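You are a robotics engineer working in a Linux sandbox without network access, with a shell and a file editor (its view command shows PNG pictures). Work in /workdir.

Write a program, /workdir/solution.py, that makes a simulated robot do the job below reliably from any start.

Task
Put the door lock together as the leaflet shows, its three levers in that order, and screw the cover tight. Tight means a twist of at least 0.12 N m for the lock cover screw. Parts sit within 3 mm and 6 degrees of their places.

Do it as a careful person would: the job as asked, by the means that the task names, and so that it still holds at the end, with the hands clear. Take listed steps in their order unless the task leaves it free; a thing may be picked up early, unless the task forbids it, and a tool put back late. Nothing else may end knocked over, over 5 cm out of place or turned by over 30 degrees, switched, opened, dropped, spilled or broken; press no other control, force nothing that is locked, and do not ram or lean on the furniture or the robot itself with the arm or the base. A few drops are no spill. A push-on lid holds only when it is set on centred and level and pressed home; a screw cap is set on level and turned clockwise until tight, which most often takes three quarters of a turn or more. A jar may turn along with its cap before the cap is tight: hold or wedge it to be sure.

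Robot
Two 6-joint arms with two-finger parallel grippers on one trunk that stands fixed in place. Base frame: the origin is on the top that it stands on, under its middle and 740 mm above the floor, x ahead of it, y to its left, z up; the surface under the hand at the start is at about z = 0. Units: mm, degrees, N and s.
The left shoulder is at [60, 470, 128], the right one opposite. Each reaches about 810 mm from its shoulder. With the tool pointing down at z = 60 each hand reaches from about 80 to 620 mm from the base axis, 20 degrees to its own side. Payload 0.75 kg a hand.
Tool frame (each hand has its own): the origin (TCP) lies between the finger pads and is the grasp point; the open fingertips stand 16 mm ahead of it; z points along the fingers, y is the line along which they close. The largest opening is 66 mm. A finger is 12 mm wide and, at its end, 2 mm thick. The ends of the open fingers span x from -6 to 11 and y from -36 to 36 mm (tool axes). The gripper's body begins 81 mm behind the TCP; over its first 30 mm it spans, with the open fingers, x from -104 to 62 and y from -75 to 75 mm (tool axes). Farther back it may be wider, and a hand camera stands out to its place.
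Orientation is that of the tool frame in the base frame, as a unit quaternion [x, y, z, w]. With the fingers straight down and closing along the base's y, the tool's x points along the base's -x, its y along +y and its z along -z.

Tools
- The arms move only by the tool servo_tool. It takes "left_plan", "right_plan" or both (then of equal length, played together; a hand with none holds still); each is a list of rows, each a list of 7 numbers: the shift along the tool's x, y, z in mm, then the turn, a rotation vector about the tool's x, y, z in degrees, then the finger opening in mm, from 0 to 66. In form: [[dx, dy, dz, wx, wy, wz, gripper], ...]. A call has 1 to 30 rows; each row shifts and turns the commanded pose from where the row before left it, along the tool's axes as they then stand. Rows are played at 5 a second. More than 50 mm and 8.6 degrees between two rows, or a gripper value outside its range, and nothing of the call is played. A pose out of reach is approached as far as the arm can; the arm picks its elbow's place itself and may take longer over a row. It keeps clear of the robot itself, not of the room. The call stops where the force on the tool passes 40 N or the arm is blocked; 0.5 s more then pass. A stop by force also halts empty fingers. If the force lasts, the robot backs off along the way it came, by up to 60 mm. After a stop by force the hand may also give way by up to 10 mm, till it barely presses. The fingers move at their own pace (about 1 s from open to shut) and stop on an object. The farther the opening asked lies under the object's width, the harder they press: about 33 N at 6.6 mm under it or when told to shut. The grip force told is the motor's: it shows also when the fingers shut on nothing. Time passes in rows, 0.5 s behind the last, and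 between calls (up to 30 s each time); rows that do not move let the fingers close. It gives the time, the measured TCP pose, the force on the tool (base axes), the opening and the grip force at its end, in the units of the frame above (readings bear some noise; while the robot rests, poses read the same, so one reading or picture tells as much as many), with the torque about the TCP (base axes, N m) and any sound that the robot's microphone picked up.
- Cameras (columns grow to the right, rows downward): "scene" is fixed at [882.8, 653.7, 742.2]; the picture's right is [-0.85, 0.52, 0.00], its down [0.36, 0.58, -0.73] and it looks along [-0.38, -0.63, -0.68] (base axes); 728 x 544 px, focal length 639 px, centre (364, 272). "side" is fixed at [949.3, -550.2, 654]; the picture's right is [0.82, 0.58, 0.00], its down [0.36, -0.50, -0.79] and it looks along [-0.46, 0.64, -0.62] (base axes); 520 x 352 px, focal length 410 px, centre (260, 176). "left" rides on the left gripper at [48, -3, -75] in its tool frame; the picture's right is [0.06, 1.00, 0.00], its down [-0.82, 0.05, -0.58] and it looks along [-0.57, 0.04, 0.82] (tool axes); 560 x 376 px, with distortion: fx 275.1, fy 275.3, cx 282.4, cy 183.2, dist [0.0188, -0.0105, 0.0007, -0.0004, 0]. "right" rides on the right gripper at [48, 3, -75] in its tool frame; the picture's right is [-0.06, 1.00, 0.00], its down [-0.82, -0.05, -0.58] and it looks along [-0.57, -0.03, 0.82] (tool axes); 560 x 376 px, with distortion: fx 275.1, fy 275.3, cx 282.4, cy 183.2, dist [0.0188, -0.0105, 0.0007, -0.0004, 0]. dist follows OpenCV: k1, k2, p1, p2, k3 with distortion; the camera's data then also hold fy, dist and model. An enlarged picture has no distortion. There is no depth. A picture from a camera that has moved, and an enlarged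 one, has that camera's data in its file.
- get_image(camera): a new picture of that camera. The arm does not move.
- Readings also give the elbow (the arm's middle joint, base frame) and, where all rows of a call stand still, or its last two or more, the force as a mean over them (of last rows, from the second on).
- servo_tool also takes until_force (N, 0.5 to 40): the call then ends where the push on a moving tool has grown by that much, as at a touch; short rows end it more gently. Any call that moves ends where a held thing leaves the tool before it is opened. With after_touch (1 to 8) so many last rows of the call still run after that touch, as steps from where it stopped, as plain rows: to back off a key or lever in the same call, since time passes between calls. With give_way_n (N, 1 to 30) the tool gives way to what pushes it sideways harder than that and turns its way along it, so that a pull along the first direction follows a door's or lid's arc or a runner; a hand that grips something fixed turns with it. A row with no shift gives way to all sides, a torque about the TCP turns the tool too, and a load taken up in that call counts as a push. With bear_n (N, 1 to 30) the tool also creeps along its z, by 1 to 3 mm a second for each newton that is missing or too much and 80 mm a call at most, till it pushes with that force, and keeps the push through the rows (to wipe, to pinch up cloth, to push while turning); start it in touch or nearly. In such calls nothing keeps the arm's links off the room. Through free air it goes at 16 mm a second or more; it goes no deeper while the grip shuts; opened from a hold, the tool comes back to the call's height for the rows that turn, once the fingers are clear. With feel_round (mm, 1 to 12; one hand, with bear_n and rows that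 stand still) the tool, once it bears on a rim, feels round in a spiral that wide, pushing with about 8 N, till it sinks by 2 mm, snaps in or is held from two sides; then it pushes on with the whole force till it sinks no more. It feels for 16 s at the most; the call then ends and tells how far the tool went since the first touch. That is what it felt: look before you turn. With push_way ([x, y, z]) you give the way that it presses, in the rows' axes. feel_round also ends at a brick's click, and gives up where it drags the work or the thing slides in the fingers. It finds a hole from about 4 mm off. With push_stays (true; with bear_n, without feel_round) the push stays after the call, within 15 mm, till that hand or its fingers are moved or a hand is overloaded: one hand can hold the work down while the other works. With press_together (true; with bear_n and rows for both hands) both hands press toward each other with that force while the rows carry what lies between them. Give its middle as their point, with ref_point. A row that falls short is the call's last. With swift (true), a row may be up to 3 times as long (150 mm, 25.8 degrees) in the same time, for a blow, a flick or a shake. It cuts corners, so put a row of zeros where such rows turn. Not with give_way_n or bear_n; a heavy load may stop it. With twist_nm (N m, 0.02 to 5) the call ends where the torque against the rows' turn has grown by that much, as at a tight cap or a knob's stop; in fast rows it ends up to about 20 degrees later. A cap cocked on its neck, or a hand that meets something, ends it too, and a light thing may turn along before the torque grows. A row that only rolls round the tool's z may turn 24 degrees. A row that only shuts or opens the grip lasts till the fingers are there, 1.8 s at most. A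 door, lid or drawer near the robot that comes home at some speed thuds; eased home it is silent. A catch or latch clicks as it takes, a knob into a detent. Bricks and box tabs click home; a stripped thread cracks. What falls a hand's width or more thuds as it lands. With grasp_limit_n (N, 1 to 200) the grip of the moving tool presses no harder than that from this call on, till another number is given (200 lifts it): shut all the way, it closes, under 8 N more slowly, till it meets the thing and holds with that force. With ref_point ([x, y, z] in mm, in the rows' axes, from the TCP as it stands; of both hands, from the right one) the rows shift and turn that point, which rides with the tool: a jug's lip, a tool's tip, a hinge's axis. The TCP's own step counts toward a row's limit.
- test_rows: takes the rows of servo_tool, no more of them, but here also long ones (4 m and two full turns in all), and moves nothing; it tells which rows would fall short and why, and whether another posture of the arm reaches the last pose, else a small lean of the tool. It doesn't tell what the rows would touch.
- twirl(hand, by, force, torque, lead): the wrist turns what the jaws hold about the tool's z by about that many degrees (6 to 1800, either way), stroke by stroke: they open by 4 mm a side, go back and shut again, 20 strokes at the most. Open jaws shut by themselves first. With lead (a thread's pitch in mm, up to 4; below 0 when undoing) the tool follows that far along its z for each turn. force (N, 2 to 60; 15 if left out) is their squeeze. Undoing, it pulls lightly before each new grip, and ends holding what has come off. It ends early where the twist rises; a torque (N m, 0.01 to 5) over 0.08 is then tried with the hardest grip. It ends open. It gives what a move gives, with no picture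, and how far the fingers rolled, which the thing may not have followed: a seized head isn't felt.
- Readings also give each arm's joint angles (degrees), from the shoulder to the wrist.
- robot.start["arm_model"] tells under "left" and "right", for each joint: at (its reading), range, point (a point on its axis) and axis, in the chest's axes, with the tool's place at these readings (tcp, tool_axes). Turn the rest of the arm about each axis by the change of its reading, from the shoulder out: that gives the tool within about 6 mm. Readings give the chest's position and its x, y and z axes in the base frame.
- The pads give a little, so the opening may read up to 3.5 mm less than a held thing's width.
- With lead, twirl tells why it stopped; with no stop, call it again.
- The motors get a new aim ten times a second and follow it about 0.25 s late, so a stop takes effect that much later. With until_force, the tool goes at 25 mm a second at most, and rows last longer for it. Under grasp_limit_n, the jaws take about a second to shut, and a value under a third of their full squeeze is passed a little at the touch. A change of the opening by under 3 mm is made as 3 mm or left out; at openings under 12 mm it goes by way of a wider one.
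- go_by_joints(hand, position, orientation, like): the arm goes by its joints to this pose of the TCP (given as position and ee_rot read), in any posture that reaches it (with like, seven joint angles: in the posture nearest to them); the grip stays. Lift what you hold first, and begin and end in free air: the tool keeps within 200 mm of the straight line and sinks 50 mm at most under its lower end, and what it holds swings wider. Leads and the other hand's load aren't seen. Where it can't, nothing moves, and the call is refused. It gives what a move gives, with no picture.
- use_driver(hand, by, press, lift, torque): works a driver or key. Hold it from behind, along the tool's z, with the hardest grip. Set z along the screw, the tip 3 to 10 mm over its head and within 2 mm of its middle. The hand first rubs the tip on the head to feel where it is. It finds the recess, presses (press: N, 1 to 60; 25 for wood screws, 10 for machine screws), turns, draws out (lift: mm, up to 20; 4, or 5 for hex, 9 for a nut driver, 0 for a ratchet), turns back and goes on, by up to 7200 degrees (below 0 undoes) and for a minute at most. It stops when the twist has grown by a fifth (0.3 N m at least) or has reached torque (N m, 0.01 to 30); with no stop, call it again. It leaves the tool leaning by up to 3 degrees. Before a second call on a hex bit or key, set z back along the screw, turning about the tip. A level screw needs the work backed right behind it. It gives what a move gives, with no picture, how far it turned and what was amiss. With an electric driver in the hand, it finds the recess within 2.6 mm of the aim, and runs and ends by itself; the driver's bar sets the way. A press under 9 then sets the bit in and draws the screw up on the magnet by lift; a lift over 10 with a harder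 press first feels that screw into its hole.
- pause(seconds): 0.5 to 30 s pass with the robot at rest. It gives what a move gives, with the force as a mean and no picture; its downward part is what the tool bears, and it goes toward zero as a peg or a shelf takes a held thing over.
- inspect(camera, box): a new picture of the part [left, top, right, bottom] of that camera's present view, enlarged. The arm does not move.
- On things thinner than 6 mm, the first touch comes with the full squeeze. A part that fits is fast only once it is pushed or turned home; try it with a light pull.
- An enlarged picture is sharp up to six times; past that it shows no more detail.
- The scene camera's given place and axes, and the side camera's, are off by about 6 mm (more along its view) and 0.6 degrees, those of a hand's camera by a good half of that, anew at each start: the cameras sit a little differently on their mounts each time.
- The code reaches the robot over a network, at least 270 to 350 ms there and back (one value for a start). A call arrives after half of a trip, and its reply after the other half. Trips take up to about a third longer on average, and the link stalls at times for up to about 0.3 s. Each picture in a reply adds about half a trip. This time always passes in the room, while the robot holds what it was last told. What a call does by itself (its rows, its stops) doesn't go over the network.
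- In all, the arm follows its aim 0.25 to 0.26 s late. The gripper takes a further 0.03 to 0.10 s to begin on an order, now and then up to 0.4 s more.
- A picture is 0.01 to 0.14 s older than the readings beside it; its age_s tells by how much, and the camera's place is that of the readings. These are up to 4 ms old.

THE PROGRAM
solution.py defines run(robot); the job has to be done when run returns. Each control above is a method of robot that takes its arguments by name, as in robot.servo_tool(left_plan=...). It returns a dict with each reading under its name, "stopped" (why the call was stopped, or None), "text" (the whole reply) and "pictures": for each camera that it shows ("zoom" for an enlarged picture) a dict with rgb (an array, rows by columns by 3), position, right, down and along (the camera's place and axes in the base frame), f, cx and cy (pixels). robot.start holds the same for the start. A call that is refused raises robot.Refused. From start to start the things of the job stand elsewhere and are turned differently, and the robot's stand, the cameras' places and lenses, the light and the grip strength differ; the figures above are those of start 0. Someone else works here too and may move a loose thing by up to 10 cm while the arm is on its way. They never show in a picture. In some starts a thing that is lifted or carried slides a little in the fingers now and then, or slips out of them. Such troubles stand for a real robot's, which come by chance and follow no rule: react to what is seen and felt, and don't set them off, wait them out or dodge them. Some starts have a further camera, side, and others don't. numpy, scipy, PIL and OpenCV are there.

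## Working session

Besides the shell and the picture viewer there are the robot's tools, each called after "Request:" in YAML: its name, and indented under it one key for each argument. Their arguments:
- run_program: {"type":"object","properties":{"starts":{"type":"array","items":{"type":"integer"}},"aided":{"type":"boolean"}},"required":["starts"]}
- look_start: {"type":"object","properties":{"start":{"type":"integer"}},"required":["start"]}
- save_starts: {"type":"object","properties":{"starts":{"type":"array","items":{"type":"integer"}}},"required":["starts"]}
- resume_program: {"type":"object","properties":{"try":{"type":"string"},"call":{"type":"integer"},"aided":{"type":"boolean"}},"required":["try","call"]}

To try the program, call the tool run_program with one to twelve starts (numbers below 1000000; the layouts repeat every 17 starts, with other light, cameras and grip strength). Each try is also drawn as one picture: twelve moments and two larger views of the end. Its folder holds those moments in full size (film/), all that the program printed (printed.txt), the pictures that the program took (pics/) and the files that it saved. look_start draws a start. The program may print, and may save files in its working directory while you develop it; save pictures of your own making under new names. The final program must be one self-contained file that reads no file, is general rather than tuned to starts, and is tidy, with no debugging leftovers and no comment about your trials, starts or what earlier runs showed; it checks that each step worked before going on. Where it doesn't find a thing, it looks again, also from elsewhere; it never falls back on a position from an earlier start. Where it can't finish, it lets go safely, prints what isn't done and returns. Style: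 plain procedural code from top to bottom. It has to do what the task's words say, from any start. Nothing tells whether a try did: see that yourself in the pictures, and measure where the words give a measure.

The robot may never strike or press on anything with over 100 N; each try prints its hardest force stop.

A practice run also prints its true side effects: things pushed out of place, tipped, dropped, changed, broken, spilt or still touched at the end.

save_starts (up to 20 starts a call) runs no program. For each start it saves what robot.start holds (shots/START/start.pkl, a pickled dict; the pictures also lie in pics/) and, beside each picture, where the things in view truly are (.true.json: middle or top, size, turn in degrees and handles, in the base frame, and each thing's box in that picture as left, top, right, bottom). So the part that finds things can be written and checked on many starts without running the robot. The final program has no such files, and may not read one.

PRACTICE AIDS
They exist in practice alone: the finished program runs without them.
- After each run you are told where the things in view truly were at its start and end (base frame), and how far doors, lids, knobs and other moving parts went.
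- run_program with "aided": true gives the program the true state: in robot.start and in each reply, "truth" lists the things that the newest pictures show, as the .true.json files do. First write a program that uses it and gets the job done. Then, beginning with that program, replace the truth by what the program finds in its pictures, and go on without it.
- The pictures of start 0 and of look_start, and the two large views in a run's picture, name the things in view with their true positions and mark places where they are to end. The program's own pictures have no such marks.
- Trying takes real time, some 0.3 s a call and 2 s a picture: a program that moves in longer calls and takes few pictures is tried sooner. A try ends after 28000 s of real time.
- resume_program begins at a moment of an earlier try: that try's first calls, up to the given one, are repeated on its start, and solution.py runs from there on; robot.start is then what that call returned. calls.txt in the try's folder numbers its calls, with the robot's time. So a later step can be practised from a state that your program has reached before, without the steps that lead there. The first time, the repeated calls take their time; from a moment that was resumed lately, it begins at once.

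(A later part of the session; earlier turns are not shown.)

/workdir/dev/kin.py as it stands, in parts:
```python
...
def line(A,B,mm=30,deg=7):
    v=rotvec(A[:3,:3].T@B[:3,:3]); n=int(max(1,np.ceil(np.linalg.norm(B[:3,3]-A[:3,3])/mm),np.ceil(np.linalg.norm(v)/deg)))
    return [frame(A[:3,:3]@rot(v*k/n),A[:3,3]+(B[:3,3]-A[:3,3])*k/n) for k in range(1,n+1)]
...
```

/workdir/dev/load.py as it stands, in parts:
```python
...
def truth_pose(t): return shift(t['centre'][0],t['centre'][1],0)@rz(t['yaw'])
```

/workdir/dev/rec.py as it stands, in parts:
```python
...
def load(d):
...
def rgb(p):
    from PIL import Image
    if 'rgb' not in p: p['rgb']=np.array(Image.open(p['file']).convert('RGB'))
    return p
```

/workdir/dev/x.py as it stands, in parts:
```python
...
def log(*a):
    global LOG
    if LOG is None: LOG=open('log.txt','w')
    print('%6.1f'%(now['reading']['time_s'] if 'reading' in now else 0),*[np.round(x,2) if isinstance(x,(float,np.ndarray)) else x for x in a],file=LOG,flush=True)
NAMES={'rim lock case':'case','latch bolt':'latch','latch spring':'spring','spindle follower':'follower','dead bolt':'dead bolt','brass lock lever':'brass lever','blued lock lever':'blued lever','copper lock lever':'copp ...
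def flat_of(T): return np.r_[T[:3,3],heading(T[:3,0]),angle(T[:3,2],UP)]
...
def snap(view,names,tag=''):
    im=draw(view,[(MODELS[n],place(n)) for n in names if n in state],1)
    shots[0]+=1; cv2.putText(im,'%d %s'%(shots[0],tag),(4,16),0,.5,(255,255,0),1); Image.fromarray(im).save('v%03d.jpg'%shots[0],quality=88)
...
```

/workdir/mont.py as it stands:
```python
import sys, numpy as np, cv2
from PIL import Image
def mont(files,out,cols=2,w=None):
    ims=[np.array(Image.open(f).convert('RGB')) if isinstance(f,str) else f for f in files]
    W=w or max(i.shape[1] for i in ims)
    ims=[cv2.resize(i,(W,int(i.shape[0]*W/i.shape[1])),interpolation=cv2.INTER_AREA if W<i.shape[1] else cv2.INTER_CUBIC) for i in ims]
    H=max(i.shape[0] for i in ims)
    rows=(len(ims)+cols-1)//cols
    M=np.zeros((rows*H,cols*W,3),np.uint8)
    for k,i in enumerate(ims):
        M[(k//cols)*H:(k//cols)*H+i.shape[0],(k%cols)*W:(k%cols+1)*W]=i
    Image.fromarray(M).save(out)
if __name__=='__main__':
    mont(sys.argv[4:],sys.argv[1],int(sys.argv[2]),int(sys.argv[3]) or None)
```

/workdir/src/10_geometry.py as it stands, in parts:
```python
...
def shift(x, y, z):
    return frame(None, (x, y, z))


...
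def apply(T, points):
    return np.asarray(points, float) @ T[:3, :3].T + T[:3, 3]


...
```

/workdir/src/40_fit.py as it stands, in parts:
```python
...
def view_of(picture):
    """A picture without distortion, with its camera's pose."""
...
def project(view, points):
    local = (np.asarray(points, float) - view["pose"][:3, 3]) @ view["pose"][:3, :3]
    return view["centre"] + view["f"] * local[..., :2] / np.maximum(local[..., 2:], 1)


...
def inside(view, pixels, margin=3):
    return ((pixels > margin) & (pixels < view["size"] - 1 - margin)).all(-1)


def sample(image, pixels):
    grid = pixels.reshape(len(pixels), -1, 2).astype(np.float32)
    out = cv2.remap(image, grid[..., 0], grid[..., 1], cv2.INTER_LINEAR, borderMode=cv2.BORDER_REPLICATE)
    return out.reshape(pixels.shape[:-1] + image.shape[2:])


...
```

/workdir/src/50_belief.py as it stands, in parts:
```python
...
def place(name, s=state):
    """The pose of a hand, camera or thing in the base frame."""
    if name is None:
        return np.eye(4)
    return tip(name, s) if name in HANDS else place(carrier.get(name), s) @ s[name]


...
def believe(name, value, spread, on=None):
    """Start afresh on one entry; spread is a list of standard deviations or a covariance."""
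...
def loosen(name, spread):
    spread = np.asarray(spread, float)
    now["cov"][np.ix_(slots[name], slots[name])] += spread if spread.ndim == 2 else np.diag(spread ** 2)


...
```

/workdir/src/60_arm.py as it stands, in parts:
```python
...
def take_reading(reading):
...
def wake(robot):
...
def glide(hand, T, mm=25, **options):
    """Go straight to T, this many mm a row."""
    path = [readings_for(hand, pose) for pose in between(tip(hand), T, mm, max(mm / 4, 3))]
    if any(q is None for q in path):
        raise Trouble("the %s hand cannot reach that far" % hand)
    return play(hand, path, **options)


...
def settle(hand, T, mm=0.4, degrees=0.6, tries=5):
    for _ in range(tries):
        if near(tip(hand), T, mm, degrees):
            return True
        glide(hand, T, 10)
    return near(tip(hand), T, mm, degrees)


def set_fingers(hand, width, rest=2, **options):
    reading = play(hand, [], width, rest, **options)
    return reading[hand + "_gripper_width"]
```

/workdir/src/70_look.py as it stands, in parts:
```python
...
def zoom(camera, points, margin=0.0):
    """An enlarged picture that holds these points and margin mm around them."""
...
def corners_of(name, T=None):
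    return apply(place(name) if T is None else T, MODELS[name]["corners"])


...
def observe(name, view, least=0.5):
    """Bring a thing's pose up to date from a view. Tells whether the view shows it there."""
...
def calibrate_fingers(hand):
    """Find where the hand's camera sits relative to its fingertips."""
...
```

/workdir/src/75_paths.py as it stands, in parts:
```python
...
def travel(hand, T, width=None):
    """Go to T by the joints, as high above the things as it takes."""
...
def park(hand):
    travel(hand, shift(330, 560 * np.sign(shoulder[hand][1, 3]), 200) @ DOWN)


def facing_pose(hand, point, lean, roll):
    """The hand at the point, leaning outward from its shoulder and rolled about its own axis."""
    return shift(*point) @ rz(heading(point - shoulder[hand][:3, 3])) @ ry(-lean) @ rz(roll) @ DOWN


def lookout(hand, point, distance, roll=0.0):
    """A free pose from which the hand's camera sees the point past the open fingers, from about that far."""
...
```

View /workdir/m1.png

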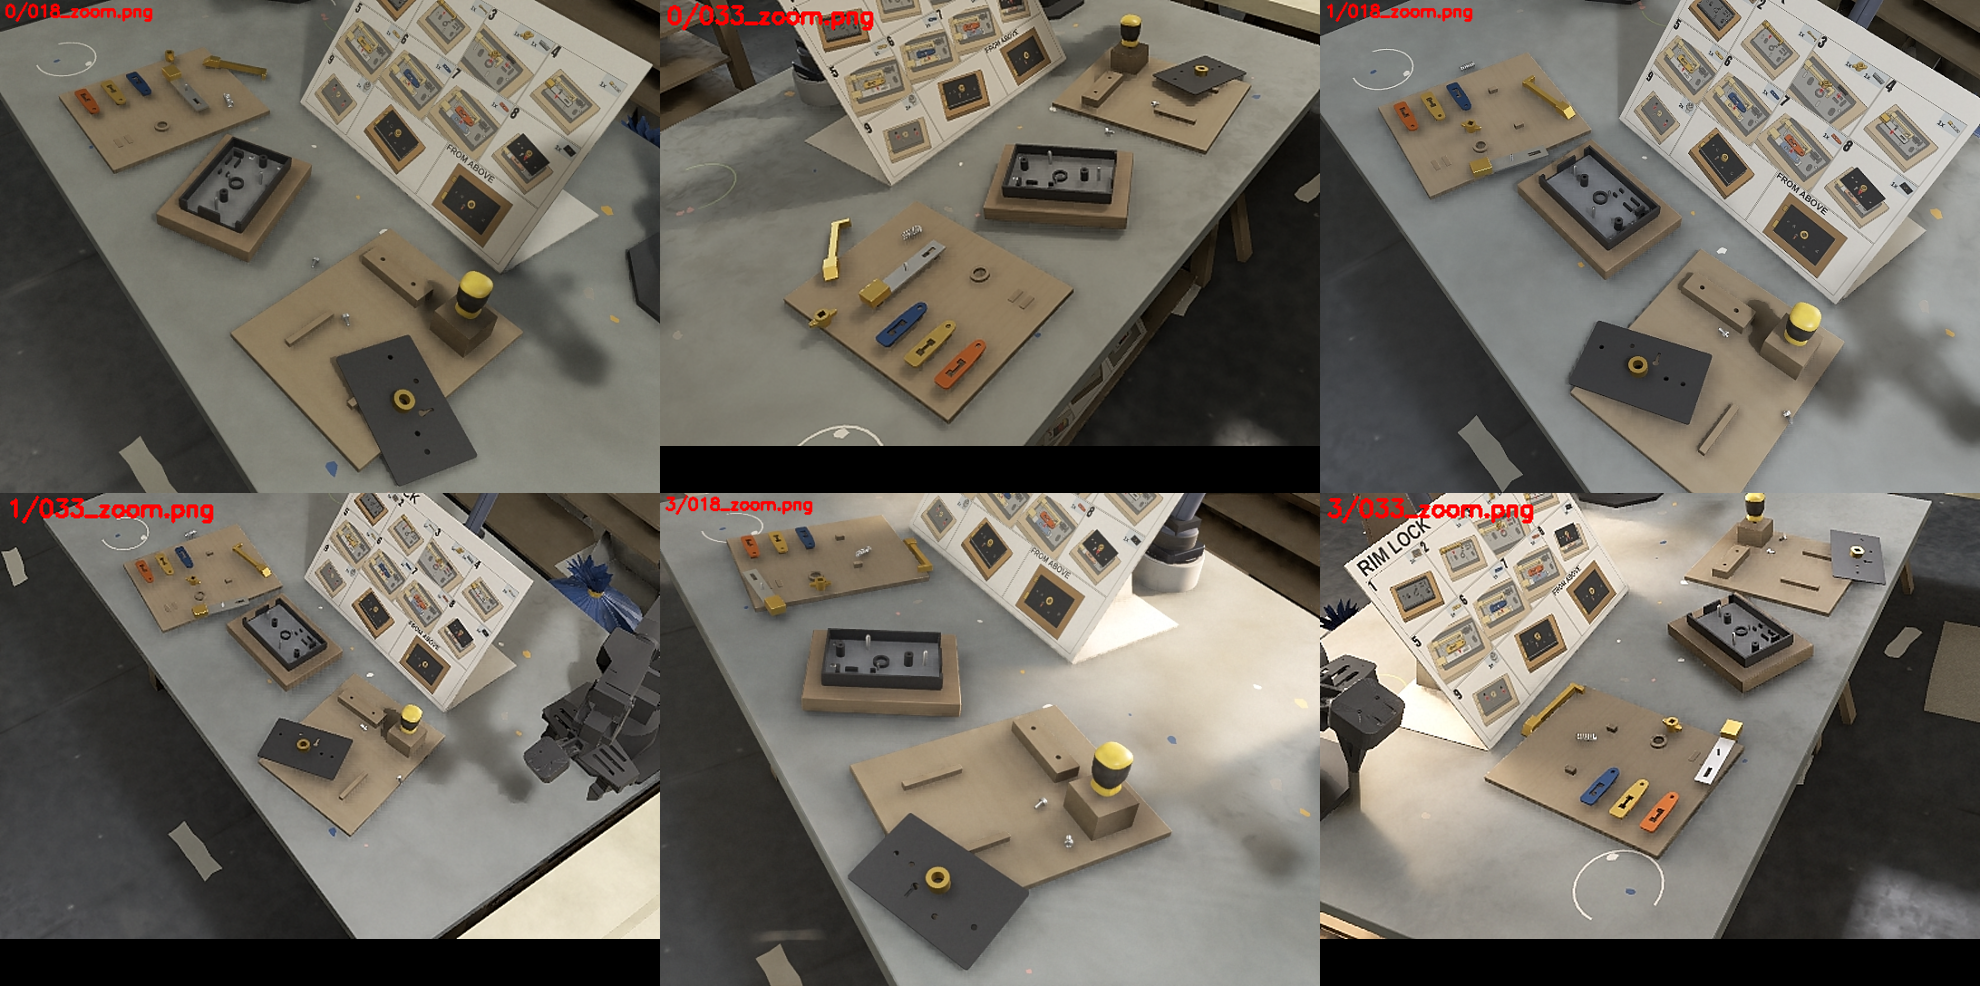

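View /workdir/m2.png

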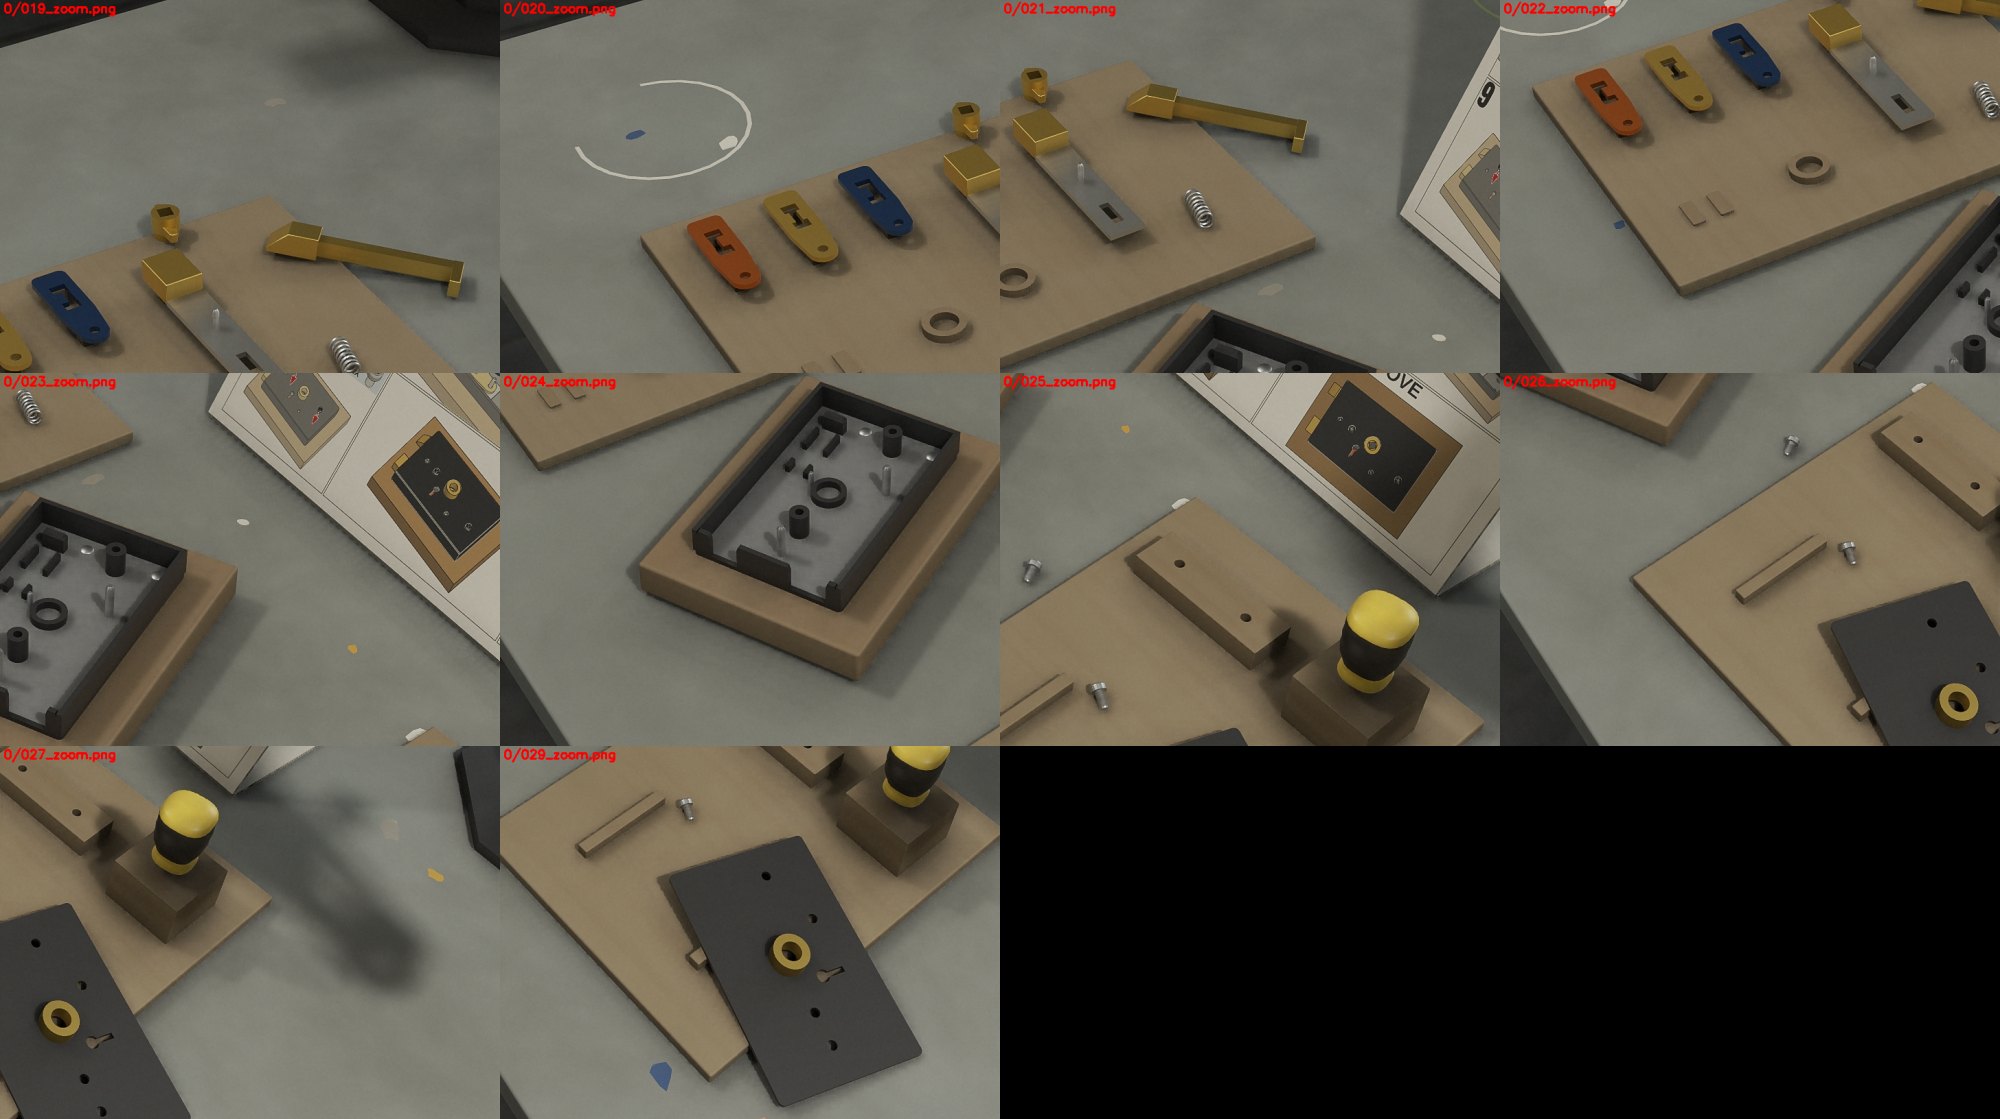

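```bash
cd /workdir; cat >> dev/x.py <<'E'
def seed(robot):
    """Park, calibrate, and take the furniture from the truth."""
    wake(robot)
    for h in HANDS: park(h); calibrate_fingers(h)
    truth=list(robot.start['truth'])
    for cam in robot.start['pictures']:
        if cam not in HANDS: truth+=[t for t in robot.get_image(camera=cam)['truth'] if t['name'] not in [u['name'] for u in truth]]
    for t in truth:
        if NAMES.get(t['name']) in FURNITURE: believe(NAMES[t['name']],truth_pose(t),(2,2,.2,.05,.05,1))
        if NAMES.get(t['name'])=='driver': believe('driver',shift(*t['centre'][:2],12)@rz(t['yaw']+95),(5,5,2,2,2,5))
    for cam in robot.start['pictures']:
        if cam in HANDS: continue
        for n in FURNITURE[:3]:
            if n in state: observe(n,zoom(cam,corners_of(n),20),.35)
    return truth
def tell(h,tag=''):
    r=now['reading']; log(tag,h,tip(h)[:3,3],'F',np.array(r[h+'_contact_force']),'M',np.array(r[h+'_wrist_torque']),'w',r[h+'_gripper_width'],r[h+'_grasp_force'],r['stopped'])
E
cat > solution.py <<'E'
import sys; sys.path.insert(0,'/workdir/dev')
from x import *
def run(robot):
    robot=rec.Rec(robot); seed(robot); h='right'
    for dist in (260,180):
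        travel(h,lookout(h,place('case')[:3,3]+(0,0,25),dist,0)); v=zoom(h,corners_of('case'),25); observe('case',v,.45)
    def G(): return facing_pose(h,apply(place('case'),(54,-12,33)),20,0)
    travel(h,G()@shift(0,0,-40),24); v=zoom(h,corners_of('case'),5); observe('case',v,.45); snap(v,['case'])
    glide(h,G(),10); tell(h,'at post'); settle(h,G(),1,1); set_fingers(h,0,5); tell(h,'gripped')
    log('case',flat_of(place('case')))
    for k in range(4):
        glide(h,shift(-18,0,0)@tip(h),6); tell(h,'drag')
        loosen('case',(15,15,0,0,0,6)); v=zoom('scene',corners_of('case'),40); observe('case',v,.45); log('case',flat_of(place('case')))
    set_fingers(h,24,4); tell(h,'open'); glide(h,tip(h)@shift(0,0,-60),20); tell(h,'up')
    # touch the board's top, then push its edge
    B=place('parts board'); P=facing_pose(h,apply(B,(0,70,30)),0,0)
    travel(h,P,0); tell(h,'over board')
    r=robot.servo_tool(right_plan=[[0,0,4,0,0,0,0]]*10,until_force=4); take_reading(r); tell(h,'touch'); log(r['text'])
    for k in range(3): take_reading(robot.servo_tool(right_plan=[[0,0,0,0,0,0,0]]*2)); tell(h,'still')
    for k in range(4): take_reading(robot.servo_tool(right_plan=[[0,0,3,0,0,0,0],[0,0,0,0,0,0,0]])); tell(h,'deeper 3')
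    for k in range(10): take_reading(robot.servo_tool(right_plan=[[0,0,-3,0,0,0,0],[0,0,0,0,0,0,0]])); tell(h,'back 3')
    r=robot.servo_tool(right_plan=[[0,0,0,0,0,0,0]]*12,bear_n=5); take_reading(r); tell(h,'bear'); log(r['text'])
    for k in range(8): take_reading(robot.servo_tool(right_plan=[[0,0,-3,0,0,0,0],[0,0,0,0,0,0,0]])); tell(h,'back 3')
    slack[h]*=0
    P=facing_pose(h,apply(B,(-120,0,3)),0,90); travel(h,shift(0,0,40)@P,0); glide(h,P,10); settle(h,P,1,1); tell(h,'beside board')
    for k in range(6): glide(h,shift(0,8+4*k,0)@P,6,pressing=True); tell(h,'push')
    glide(h,P,10); glide(h,shift(0,0,60)@P,20); park(h)
E
```

```text
(no output)
```

Request:
run_program:
  starts: [0]
  aided: true

```text
start 0: the program ran to its end; ended at 122 s after 85 calls; force stops 0; side effects: none; picture: runs/010_start0/film.png
truly, at the start (base frame, mm): rim lock case middle [482.0, 22.0, 25.0], turned -151.0 degrees; latch bolt middle [326.0, -237.0, 14.0], turned 140.0 degrees; latch spring middle [382.0, -165.0, 14.0], turned 77.0 degrees; spindle follower middle [405.0, -319.0, 17.0], turned -101.0 degrees; dead bolt middle [430.0, -220.0, 25.0], turned 90.0 degrees; brass lock lever middle [530.0, -272.0, 19.0], turned 90.0 degrees; blued lock lever middle [485.0, -272.0, 19.0], turned 90.0 degrees; copper lock lever middle [575.0, -272.0, 19.0], turned 90.0 degrees; lock cover middle [500.0, 390.0, 19.0], turned -101.0 degrees; lock cover screw middle [483.0, 269.0, 13.0], turned 119.0 degrees; lock cover screw middle [458.0, 172.0, 4.0], turned 117.0 degrees; lock leaflet middle [179.0, 97.0, 133.0], turned 91.0 degrees; short screwdriver middle [380.0, 346.0, 57.0], turned -78.0 degrees; lock cover board middle [461.0, 299.0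, 23.0], turned 97.0 degrees; lock parts board middle [470.0, -220.0, 9.0], turned 90.0 degrees
truly, at the end (base frame, mm): rim lock case middle [420.0, 2.0, 25.0], turned -154.0 degrees; latch bolt middle [326.0, -231.0, 14.0], turned 144.0 degrees; latch spring middle [379.0, -156.0, 14.0], turned 79.0 degrees; spindle follower middle [408.0, -309.0, 17.0], turned -99.0 degrees; dead bolt middle [430.0, -209.0, 25.0], turned 92.0 degrees; brass lock lever middle [531.0, -258.0, 19.0], turned 92.0 degrees; blued lock lever middle [487.0, -260.0, 19.0], turned 92.0 degrees; copper lock lever middle [576.0, -256.0, 19.0], turned 92.0 degrees; lock cover middle [500.0, 390.0, 19.0], turned -101.0 degrees; lock cover screw middle [483.0, 269.0, 13.0], turned 119.0 degrees; lock cover screw middle [458.0, 172.0, 4.0], turned 117.0 degrees; short screwdriver middle [380.0, 346.0, 57.0], turned -78.0 degrees; laser level middle [230.0, 870.0, 95.0], turned -90.0 degrees; lock cover board middle [461.0, 299.0, 23.0], turned 97.0 degrees; lock parts board middle [470.0, -208.0, 9.0], turned 92.0 degrees
```

```bash
cd /workdir; cat runs/010_start0/log.txt | grep -v "^left\|^chest\|^right_el\|^right_j"
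```

```text
  19.5   saw case scene step [ 2.78 -0.83 -9.18  0.32 -0.2   0.12] surprise 1 support 0.71
  19.5   saw parts board scene step [-1.21 -0.5  -1.29 -0.06 -0.12 -0.29] surprise 3 support 0.54
  19.5   saw tool board scene step [ 0.47 -0.35 -1.59  0.05  0.01 -0.41] surprise 3 support 0.59
  19.5   saw case side step [-2.06 -3.58  0.87 -0.11 -0.05  0.41] surprise 1 support 0.78
  19.5   saw parts board side step [-1.65 -0.4  -2.02  0.    0.06  0.02] surprise 8 support 0.68
  19.5   saw tool board side step [-0.99  0.19 -1.31 -0.13  0.13  0.06] surprise 3 support 0.68
  29.7   saw case right step [-7.16  4.91  2.78  2.41  2.28 -0.95] surprise 3 support 0.73
  32.1   saw case right step [-0.62  1.22  0.28  0.37  0.01  0.2 ] surprise 3 support 0.73
  34.6   saw case right step [-0.38  0.18 -0.2   0.14  0.23  0.06] surprise 1 support 0.65
  36.9 at post right [429.83   3.89  36.62] F [-3.6 -4.2  0.4] M [-0.07  0.02 -0.04] w 24.2 0.1 None
  44.5 gripped right [427.25   4.99  34.19] F [ 1.1 -1.4  1.9] M [ 0.11 -0.12 -0.02] w 10.5 33.0 None
  44.5 case [ 481.83   21.02    0.48 -150.67    0.02]
  46.1 drag right [418.11  -0.41  34.13] F [9.9 6.8 1.1] M [-0.03  0.3   0.02] w 10.5 32.6 None
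  46.1   saw case scene step [-9.83 -5.66  0.47  0.02  0.05 -0.17] surprise 1 support 0.72
  46.1 case [ 471.78   14.94    0.48 -150.83    0.03]
  48.6 drag right [406.88  -5.3   34.44] F [10.6  5.5  0.5] M [ 0.08  0.26 -0.05] w 10.5 33.7 None
  48.6   saw case scene step [-10.85  -5.7    0.35   0.     0.03  -1.1 ] surprise 1 support 0.72
  48.6 case [ 460.76    8.93    0.48 -151.92    0.03]
  50.9 drag right [393.21  -9.04  35.38] F [9.7 3.2 1.7] M [ 0.06  0.04 -0.08] w 10.8 32.6 None
  50.9   saw case scene step [-13.27  -4.69   0.3    0.01   0.    -1.1 ] surprise 1 support 0.72
  50.9 case [ 447.32    3.98    0.48 -153.02    0.03]
  53.2 drag right [375.42 -10.01  36.01] F [7.6 1.2 0.2] M [ 0.07  0.14 -0.1 ] w 10.8 33.3 None
  53.2   saw case scene step [-18.    -1.05   0.34   0.01   0.01  -0.86] surprise 2 support 0.72
  53.2 case [ 429.12    2.62    0.49 -153.88    0.03]
  55.2 open right [372.99  -8.05  37.96] F [7.8 1.1 1.8] M [-0.02 -0.05  0.  ] w 22.9 0.1 None
  57.1 up right [333.38 -10.31  88.33] F [2.3 3.6 0.3] M [ 0.04 -0.02  0.01] w 23.6 0.1 None
  60.2 over board right [ 397.66 -221.74   30.37] F [-1.8 -1.2  0.6] M [-0.03  0.   -0.08] w 0.0 26.0 None
  62.6 touch right [ 400.01 -219.44    8.89] F [1.8 1.3 2.5] M [ 0.   -0.02 -0.02] w 0.0 25.7 stopped in row 8 (right hand): the force on the tool changed by as much as was asked; the commanded pose now lies on the row's line, as far along as the tool got
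  62.6 time_s: 62.6
right_position: [401.2, -216.8, 26.7]
right_ee_rot: [-0.287, 0.957, 0.024, -0.007]
right_contact_force: [1.8, 1.3, 2.5]
right_wrist_torque: [0.0, -0.02, -0.02]
right_gripper_width: 0.0
right_grasp_force: 25.7
right joints allow a turn about the tool's z of: [170.0, -170.0]
stopped in row 8 (right hand): the force on the tool changed by as much as was asked; the commanded pose now lies on the row's line, as far along as the tool got
  63.8 still right [ 397.61 -220.65    9.13] F [ 0.1 -0.4 -0.9] M [ 0.02 -0.02  0.01] w 0.0 26.0 None
  65.0 still right [ 397.61 -220.65    9.13] F [ 0.  -0.5  0.9] M [ 0.04 -0.02 -0.02] w 0.0 25.8 None
  66.3 still right [ 397.61 -220.65    9.13] F [-0.6 -1.4 -0.9] M [ 0.02 -0.01  0.  ] w 0.0 25.8 None
  67.5 deeper 3 right [ 398.65 -219.94    9.3 ] F [-0.3  0.4  1.9] M [-0.01  0.05  0.  ] w 0.0 25.5 None
  68.7 deeper 3 right [ 398.88 -219.71    9.2 ] F [-0.8 -1.2  7.7] M [-0.01  0.11 -0.01] w 0.0 26.0 None
  69.9 deeper 3 right [ 398.88 -219.71    9.1 ] F [-3.  -3.2 12.7] M [-0.1   0.14  0.05] w 0.0 25.9 None
  71.2 deeper 3 right [ 398.97 -219.55    9.08] F [-4.2 -4.2 17.2] M [-0.12  0.19 -0.01] w 0.0 26.0 None
  72.4 back 3 right [ 399.07 -219.45    9.08] F [-3.2 -4.2 14.4] M [-0.11  0.18  0.01] w 0.0 25.6 None
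  73.6 back 3 right [ 399.07 -219.46    9.18] F [-2.2 -2.2  8.5] M [-0.04  0.04  0.04] w 0.0 26.1 None
  74.8 back 3 right [ 399.17 -219.46    9.18] F [-0.3 -1.3  3.1] M [ 0.06 -0.06  0.02] w 0.0 26.0 None
  76.1 back 3 right [ 397.8  -220.6     9.01] F [-2.2 -1.4  1. ] M [ 0.03 -0.05  0.03] w 0.0 25.3 None
  77.3 back 3 right [ 396.76 -221.51    9.15] F [-0.2 -0.2 -0.8] M [ 0.05 -0.04  0.04] w 0.0 25.9 None
  78.5 back 3 right [ 395.3  -222.05    9.88] F [-0.9 -1.9 -2.2] M [ 0.07 -0.04  0.01] w 0.0 26.0 None
  79.8 back 3 right [ 395.09 -222.44   10.81] F [ 0.2 -0.1 -2.1] M [ 0.06 -0.06  0.  ] w 0.0 25.9 None
  81.0 back 3 right [ 394.38 -222.93   11.85] F [ 0.9  0.1 -2.3] M [0.03 0.   0.01] w 0.0 26.5 None
  82.2 back 3 right [ 394.43 -223.17   14.97] F [ 0.6  0.8 -2.6] M [ 0.06 -0.02 -0.03] w 0.0 25.7 None
  83.4 back 3 right [ 394.47 -223.6    17.89] F [ 0.7  0.8 -2.4] M [ 0.02 -0.02  0.  ] w 0.0 25.8 None
  86.6 bear right [ 399.86 -218.84    9.07] F [-1.1 -1.6  9.1] M [0.01 0.   0.  ] w 0.0 25.4 None
  86.6 time_s: 86.6
right_position: [401.1, -216.2, 26.9]
right_ee_rot: [-0.289, 0.957, 0.025, -0.008]
right_contact_force: [-1.1, -1.6, 9.1]
right_mean force: [-0.34, -0.68, 4.23]
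right_wrist_torque: [0.01, 0.0, 0.0]
right_gripper_width: 0.0
right_grasp_force: 25.4
right joints allow a turn about the tool's z of: [170.0, -170.0]
  87.8 back 3 right [ 399.86 -218.84    9.07] F [ 0.8 -0.2  2.7] M [ 0.06 -0.11  0.02] w 0.0 25.6 None
  89.0 back 3 right [ 399.04 -219.48    9.08] F [1.9 1.6 1.7] M [ 0.04 -0.06 -0.01] w 0.0 25.3 None
  90.3 back 3 right [ 396.66 -221.55    9.27] F [ 1.   0.  -0.4] M [ 0.05 -0.07 -0.01] w 0.0 25.5 None
  91.5 back 3 right [ 395.52 -222.26    9.5 ] F [ 0.3 -0.2 -1.8] M [ 0.02 -0.03  0.01] w 0.0 26.5 None
  92.7 back 3 right [ 394.32 -223.18    9.82] F [ 0.3  0.  -2.4] M [ 0.04 -0.04 -0.02] w 0.0 26.0 None
  93.9 back 3 right [ 394.46 -223.01   12.43] F [ 0.1  0.1 -2.3] M [ 0.02  0.02 -0.01] w 0.0 25.5 None
  95.1 back 3 right [ 394.33 -223.17   15.68] F [ 0.   0.5 -1.3] M [ 0.   -0.04  0.01] w 0.0 25.5 None
  96.4 back 3 right [ 394.27 -223.29   18.19] F [ 0.6 -0.2 -2. ] M [ 0.1  -0.05  0.01] w 0.0 25.5 None
 105.8 beside board right [ 469.9  -340.6     3.11] F [ 4.   1.5 -1.1] M [0.05 0.04 0.06] w 0.0 25.6 None
 107.2 push right [ 469.3  -334.43    2.06] F [-3.1 -1.5  0.1] M [ 0.   -0.08  0.06] w 0.0 26.0 None
 108.4 push right [ 469.64 -333.18    2.01] F [-4.5 -3.5  1.2] M [-0.05 -0.01  0.06] w 0.0 25.8 None
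 109.8 push right [ 470.37 -331.61    2.39] F [-3.4 -3.9  1. ] M [ 0.   -0.02  0.03] w 0.0 25.8 None
 111.2 push right [ 471.61 -325.28    2.69] F [-4.2 -4.8  2.3] M [ 0.   -0.01  0.05] w 0.0 25.3 None
 112.7 push right [ 471.55 -325.15    2.69] F [-4.8 -5.4  2.7] M [ 0.04 -0.01 -0.01] w 0.0 25.6 None
 114.3 push right [ 472.59 -320.69    3.17] F [-4.4 -4.9  2.7] M [ 0.07 -0.04  0.05] w 0.0 25.9 None
```

```bash
cd /workdir
cat > dev/an6.py <<'E'
import sys; sys.path.insert(0,'/workdir/dev')
from load import *
import pickle,json
out={}
for d in sorted(glob.glob('/workdir/runs/006*')+glob.glob('/workdir/runs/007*')):
    L=rec.load(d)
    for n,k,r,t in L:
        if n=='inspect' and t and t['name']=='whole': 
            v=view_of(rec.rgb(r['pictures']['zoom'])); T=pickle.load(open(d+'/truth.pkl','rb'))
            g=np.array([(x,y,0) for x in range(300,640,10) for y in range(-420,500,10)]); px=project(v,g); px=px[inside(v,px)]; c=sample(v['tone'],px)
            c=c[c[:,2]<np.median(c[:,2])+.05]; bench=np.median(c,0)
            print(d[-8:],k['camera'],'bench',bench)
            from scipy.cluster.vq import kmeans2
            g=np.array([(x,y,15) for x in np.arange(300,640,1.5) for y in np.arange(-420,500,1.5)]); px=project(v,g); c=sample(v['tone'],px[inside(v,px)][:32000*8].reshape(-1,2)[:len(px[inside(v,px)])//100*100].reshape(-1,100,2)).reshape(-1,3)-bench
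            H=np.histogram2d(c[:,2],c[:,1],[np.arange(-1,1.5,.015),np.arange(-.7,1,.015)])[0]
            out[d+k['camera']]=cv2.applyColorMap((np.log1p(H)*40).clip(0,255).astype(np.uint8),cv2.COLORMAP_JET)[::-1,:,::-1].copy()
for im in out.values():
    for u in np.arange(-.5,1,.25):
        for w in np.arange(-.75,1.5,.25): im[len(im)-1-int((w+1)/.015),int((u+.7)/.015)]=255
mont([cv2.resize(i,None,fx=3,fy=3,interpolation=0) for i in out.values()],'m1.png',6,None)
E
python dev/an6.py
```

```text
7_start0 scene bench [4.91 0.   0.07]
7_start0 side bench [4.98 0.02 0.1 ]
7_start1 scene bench [ 5.   -0.02 -0.  ]
7_start1 side bench [5.   0.   0.03]
7_start3 scene bench [ 4.97 -0.    0.03]
7_start3 side bench [5.06 0.01 0.04]
```

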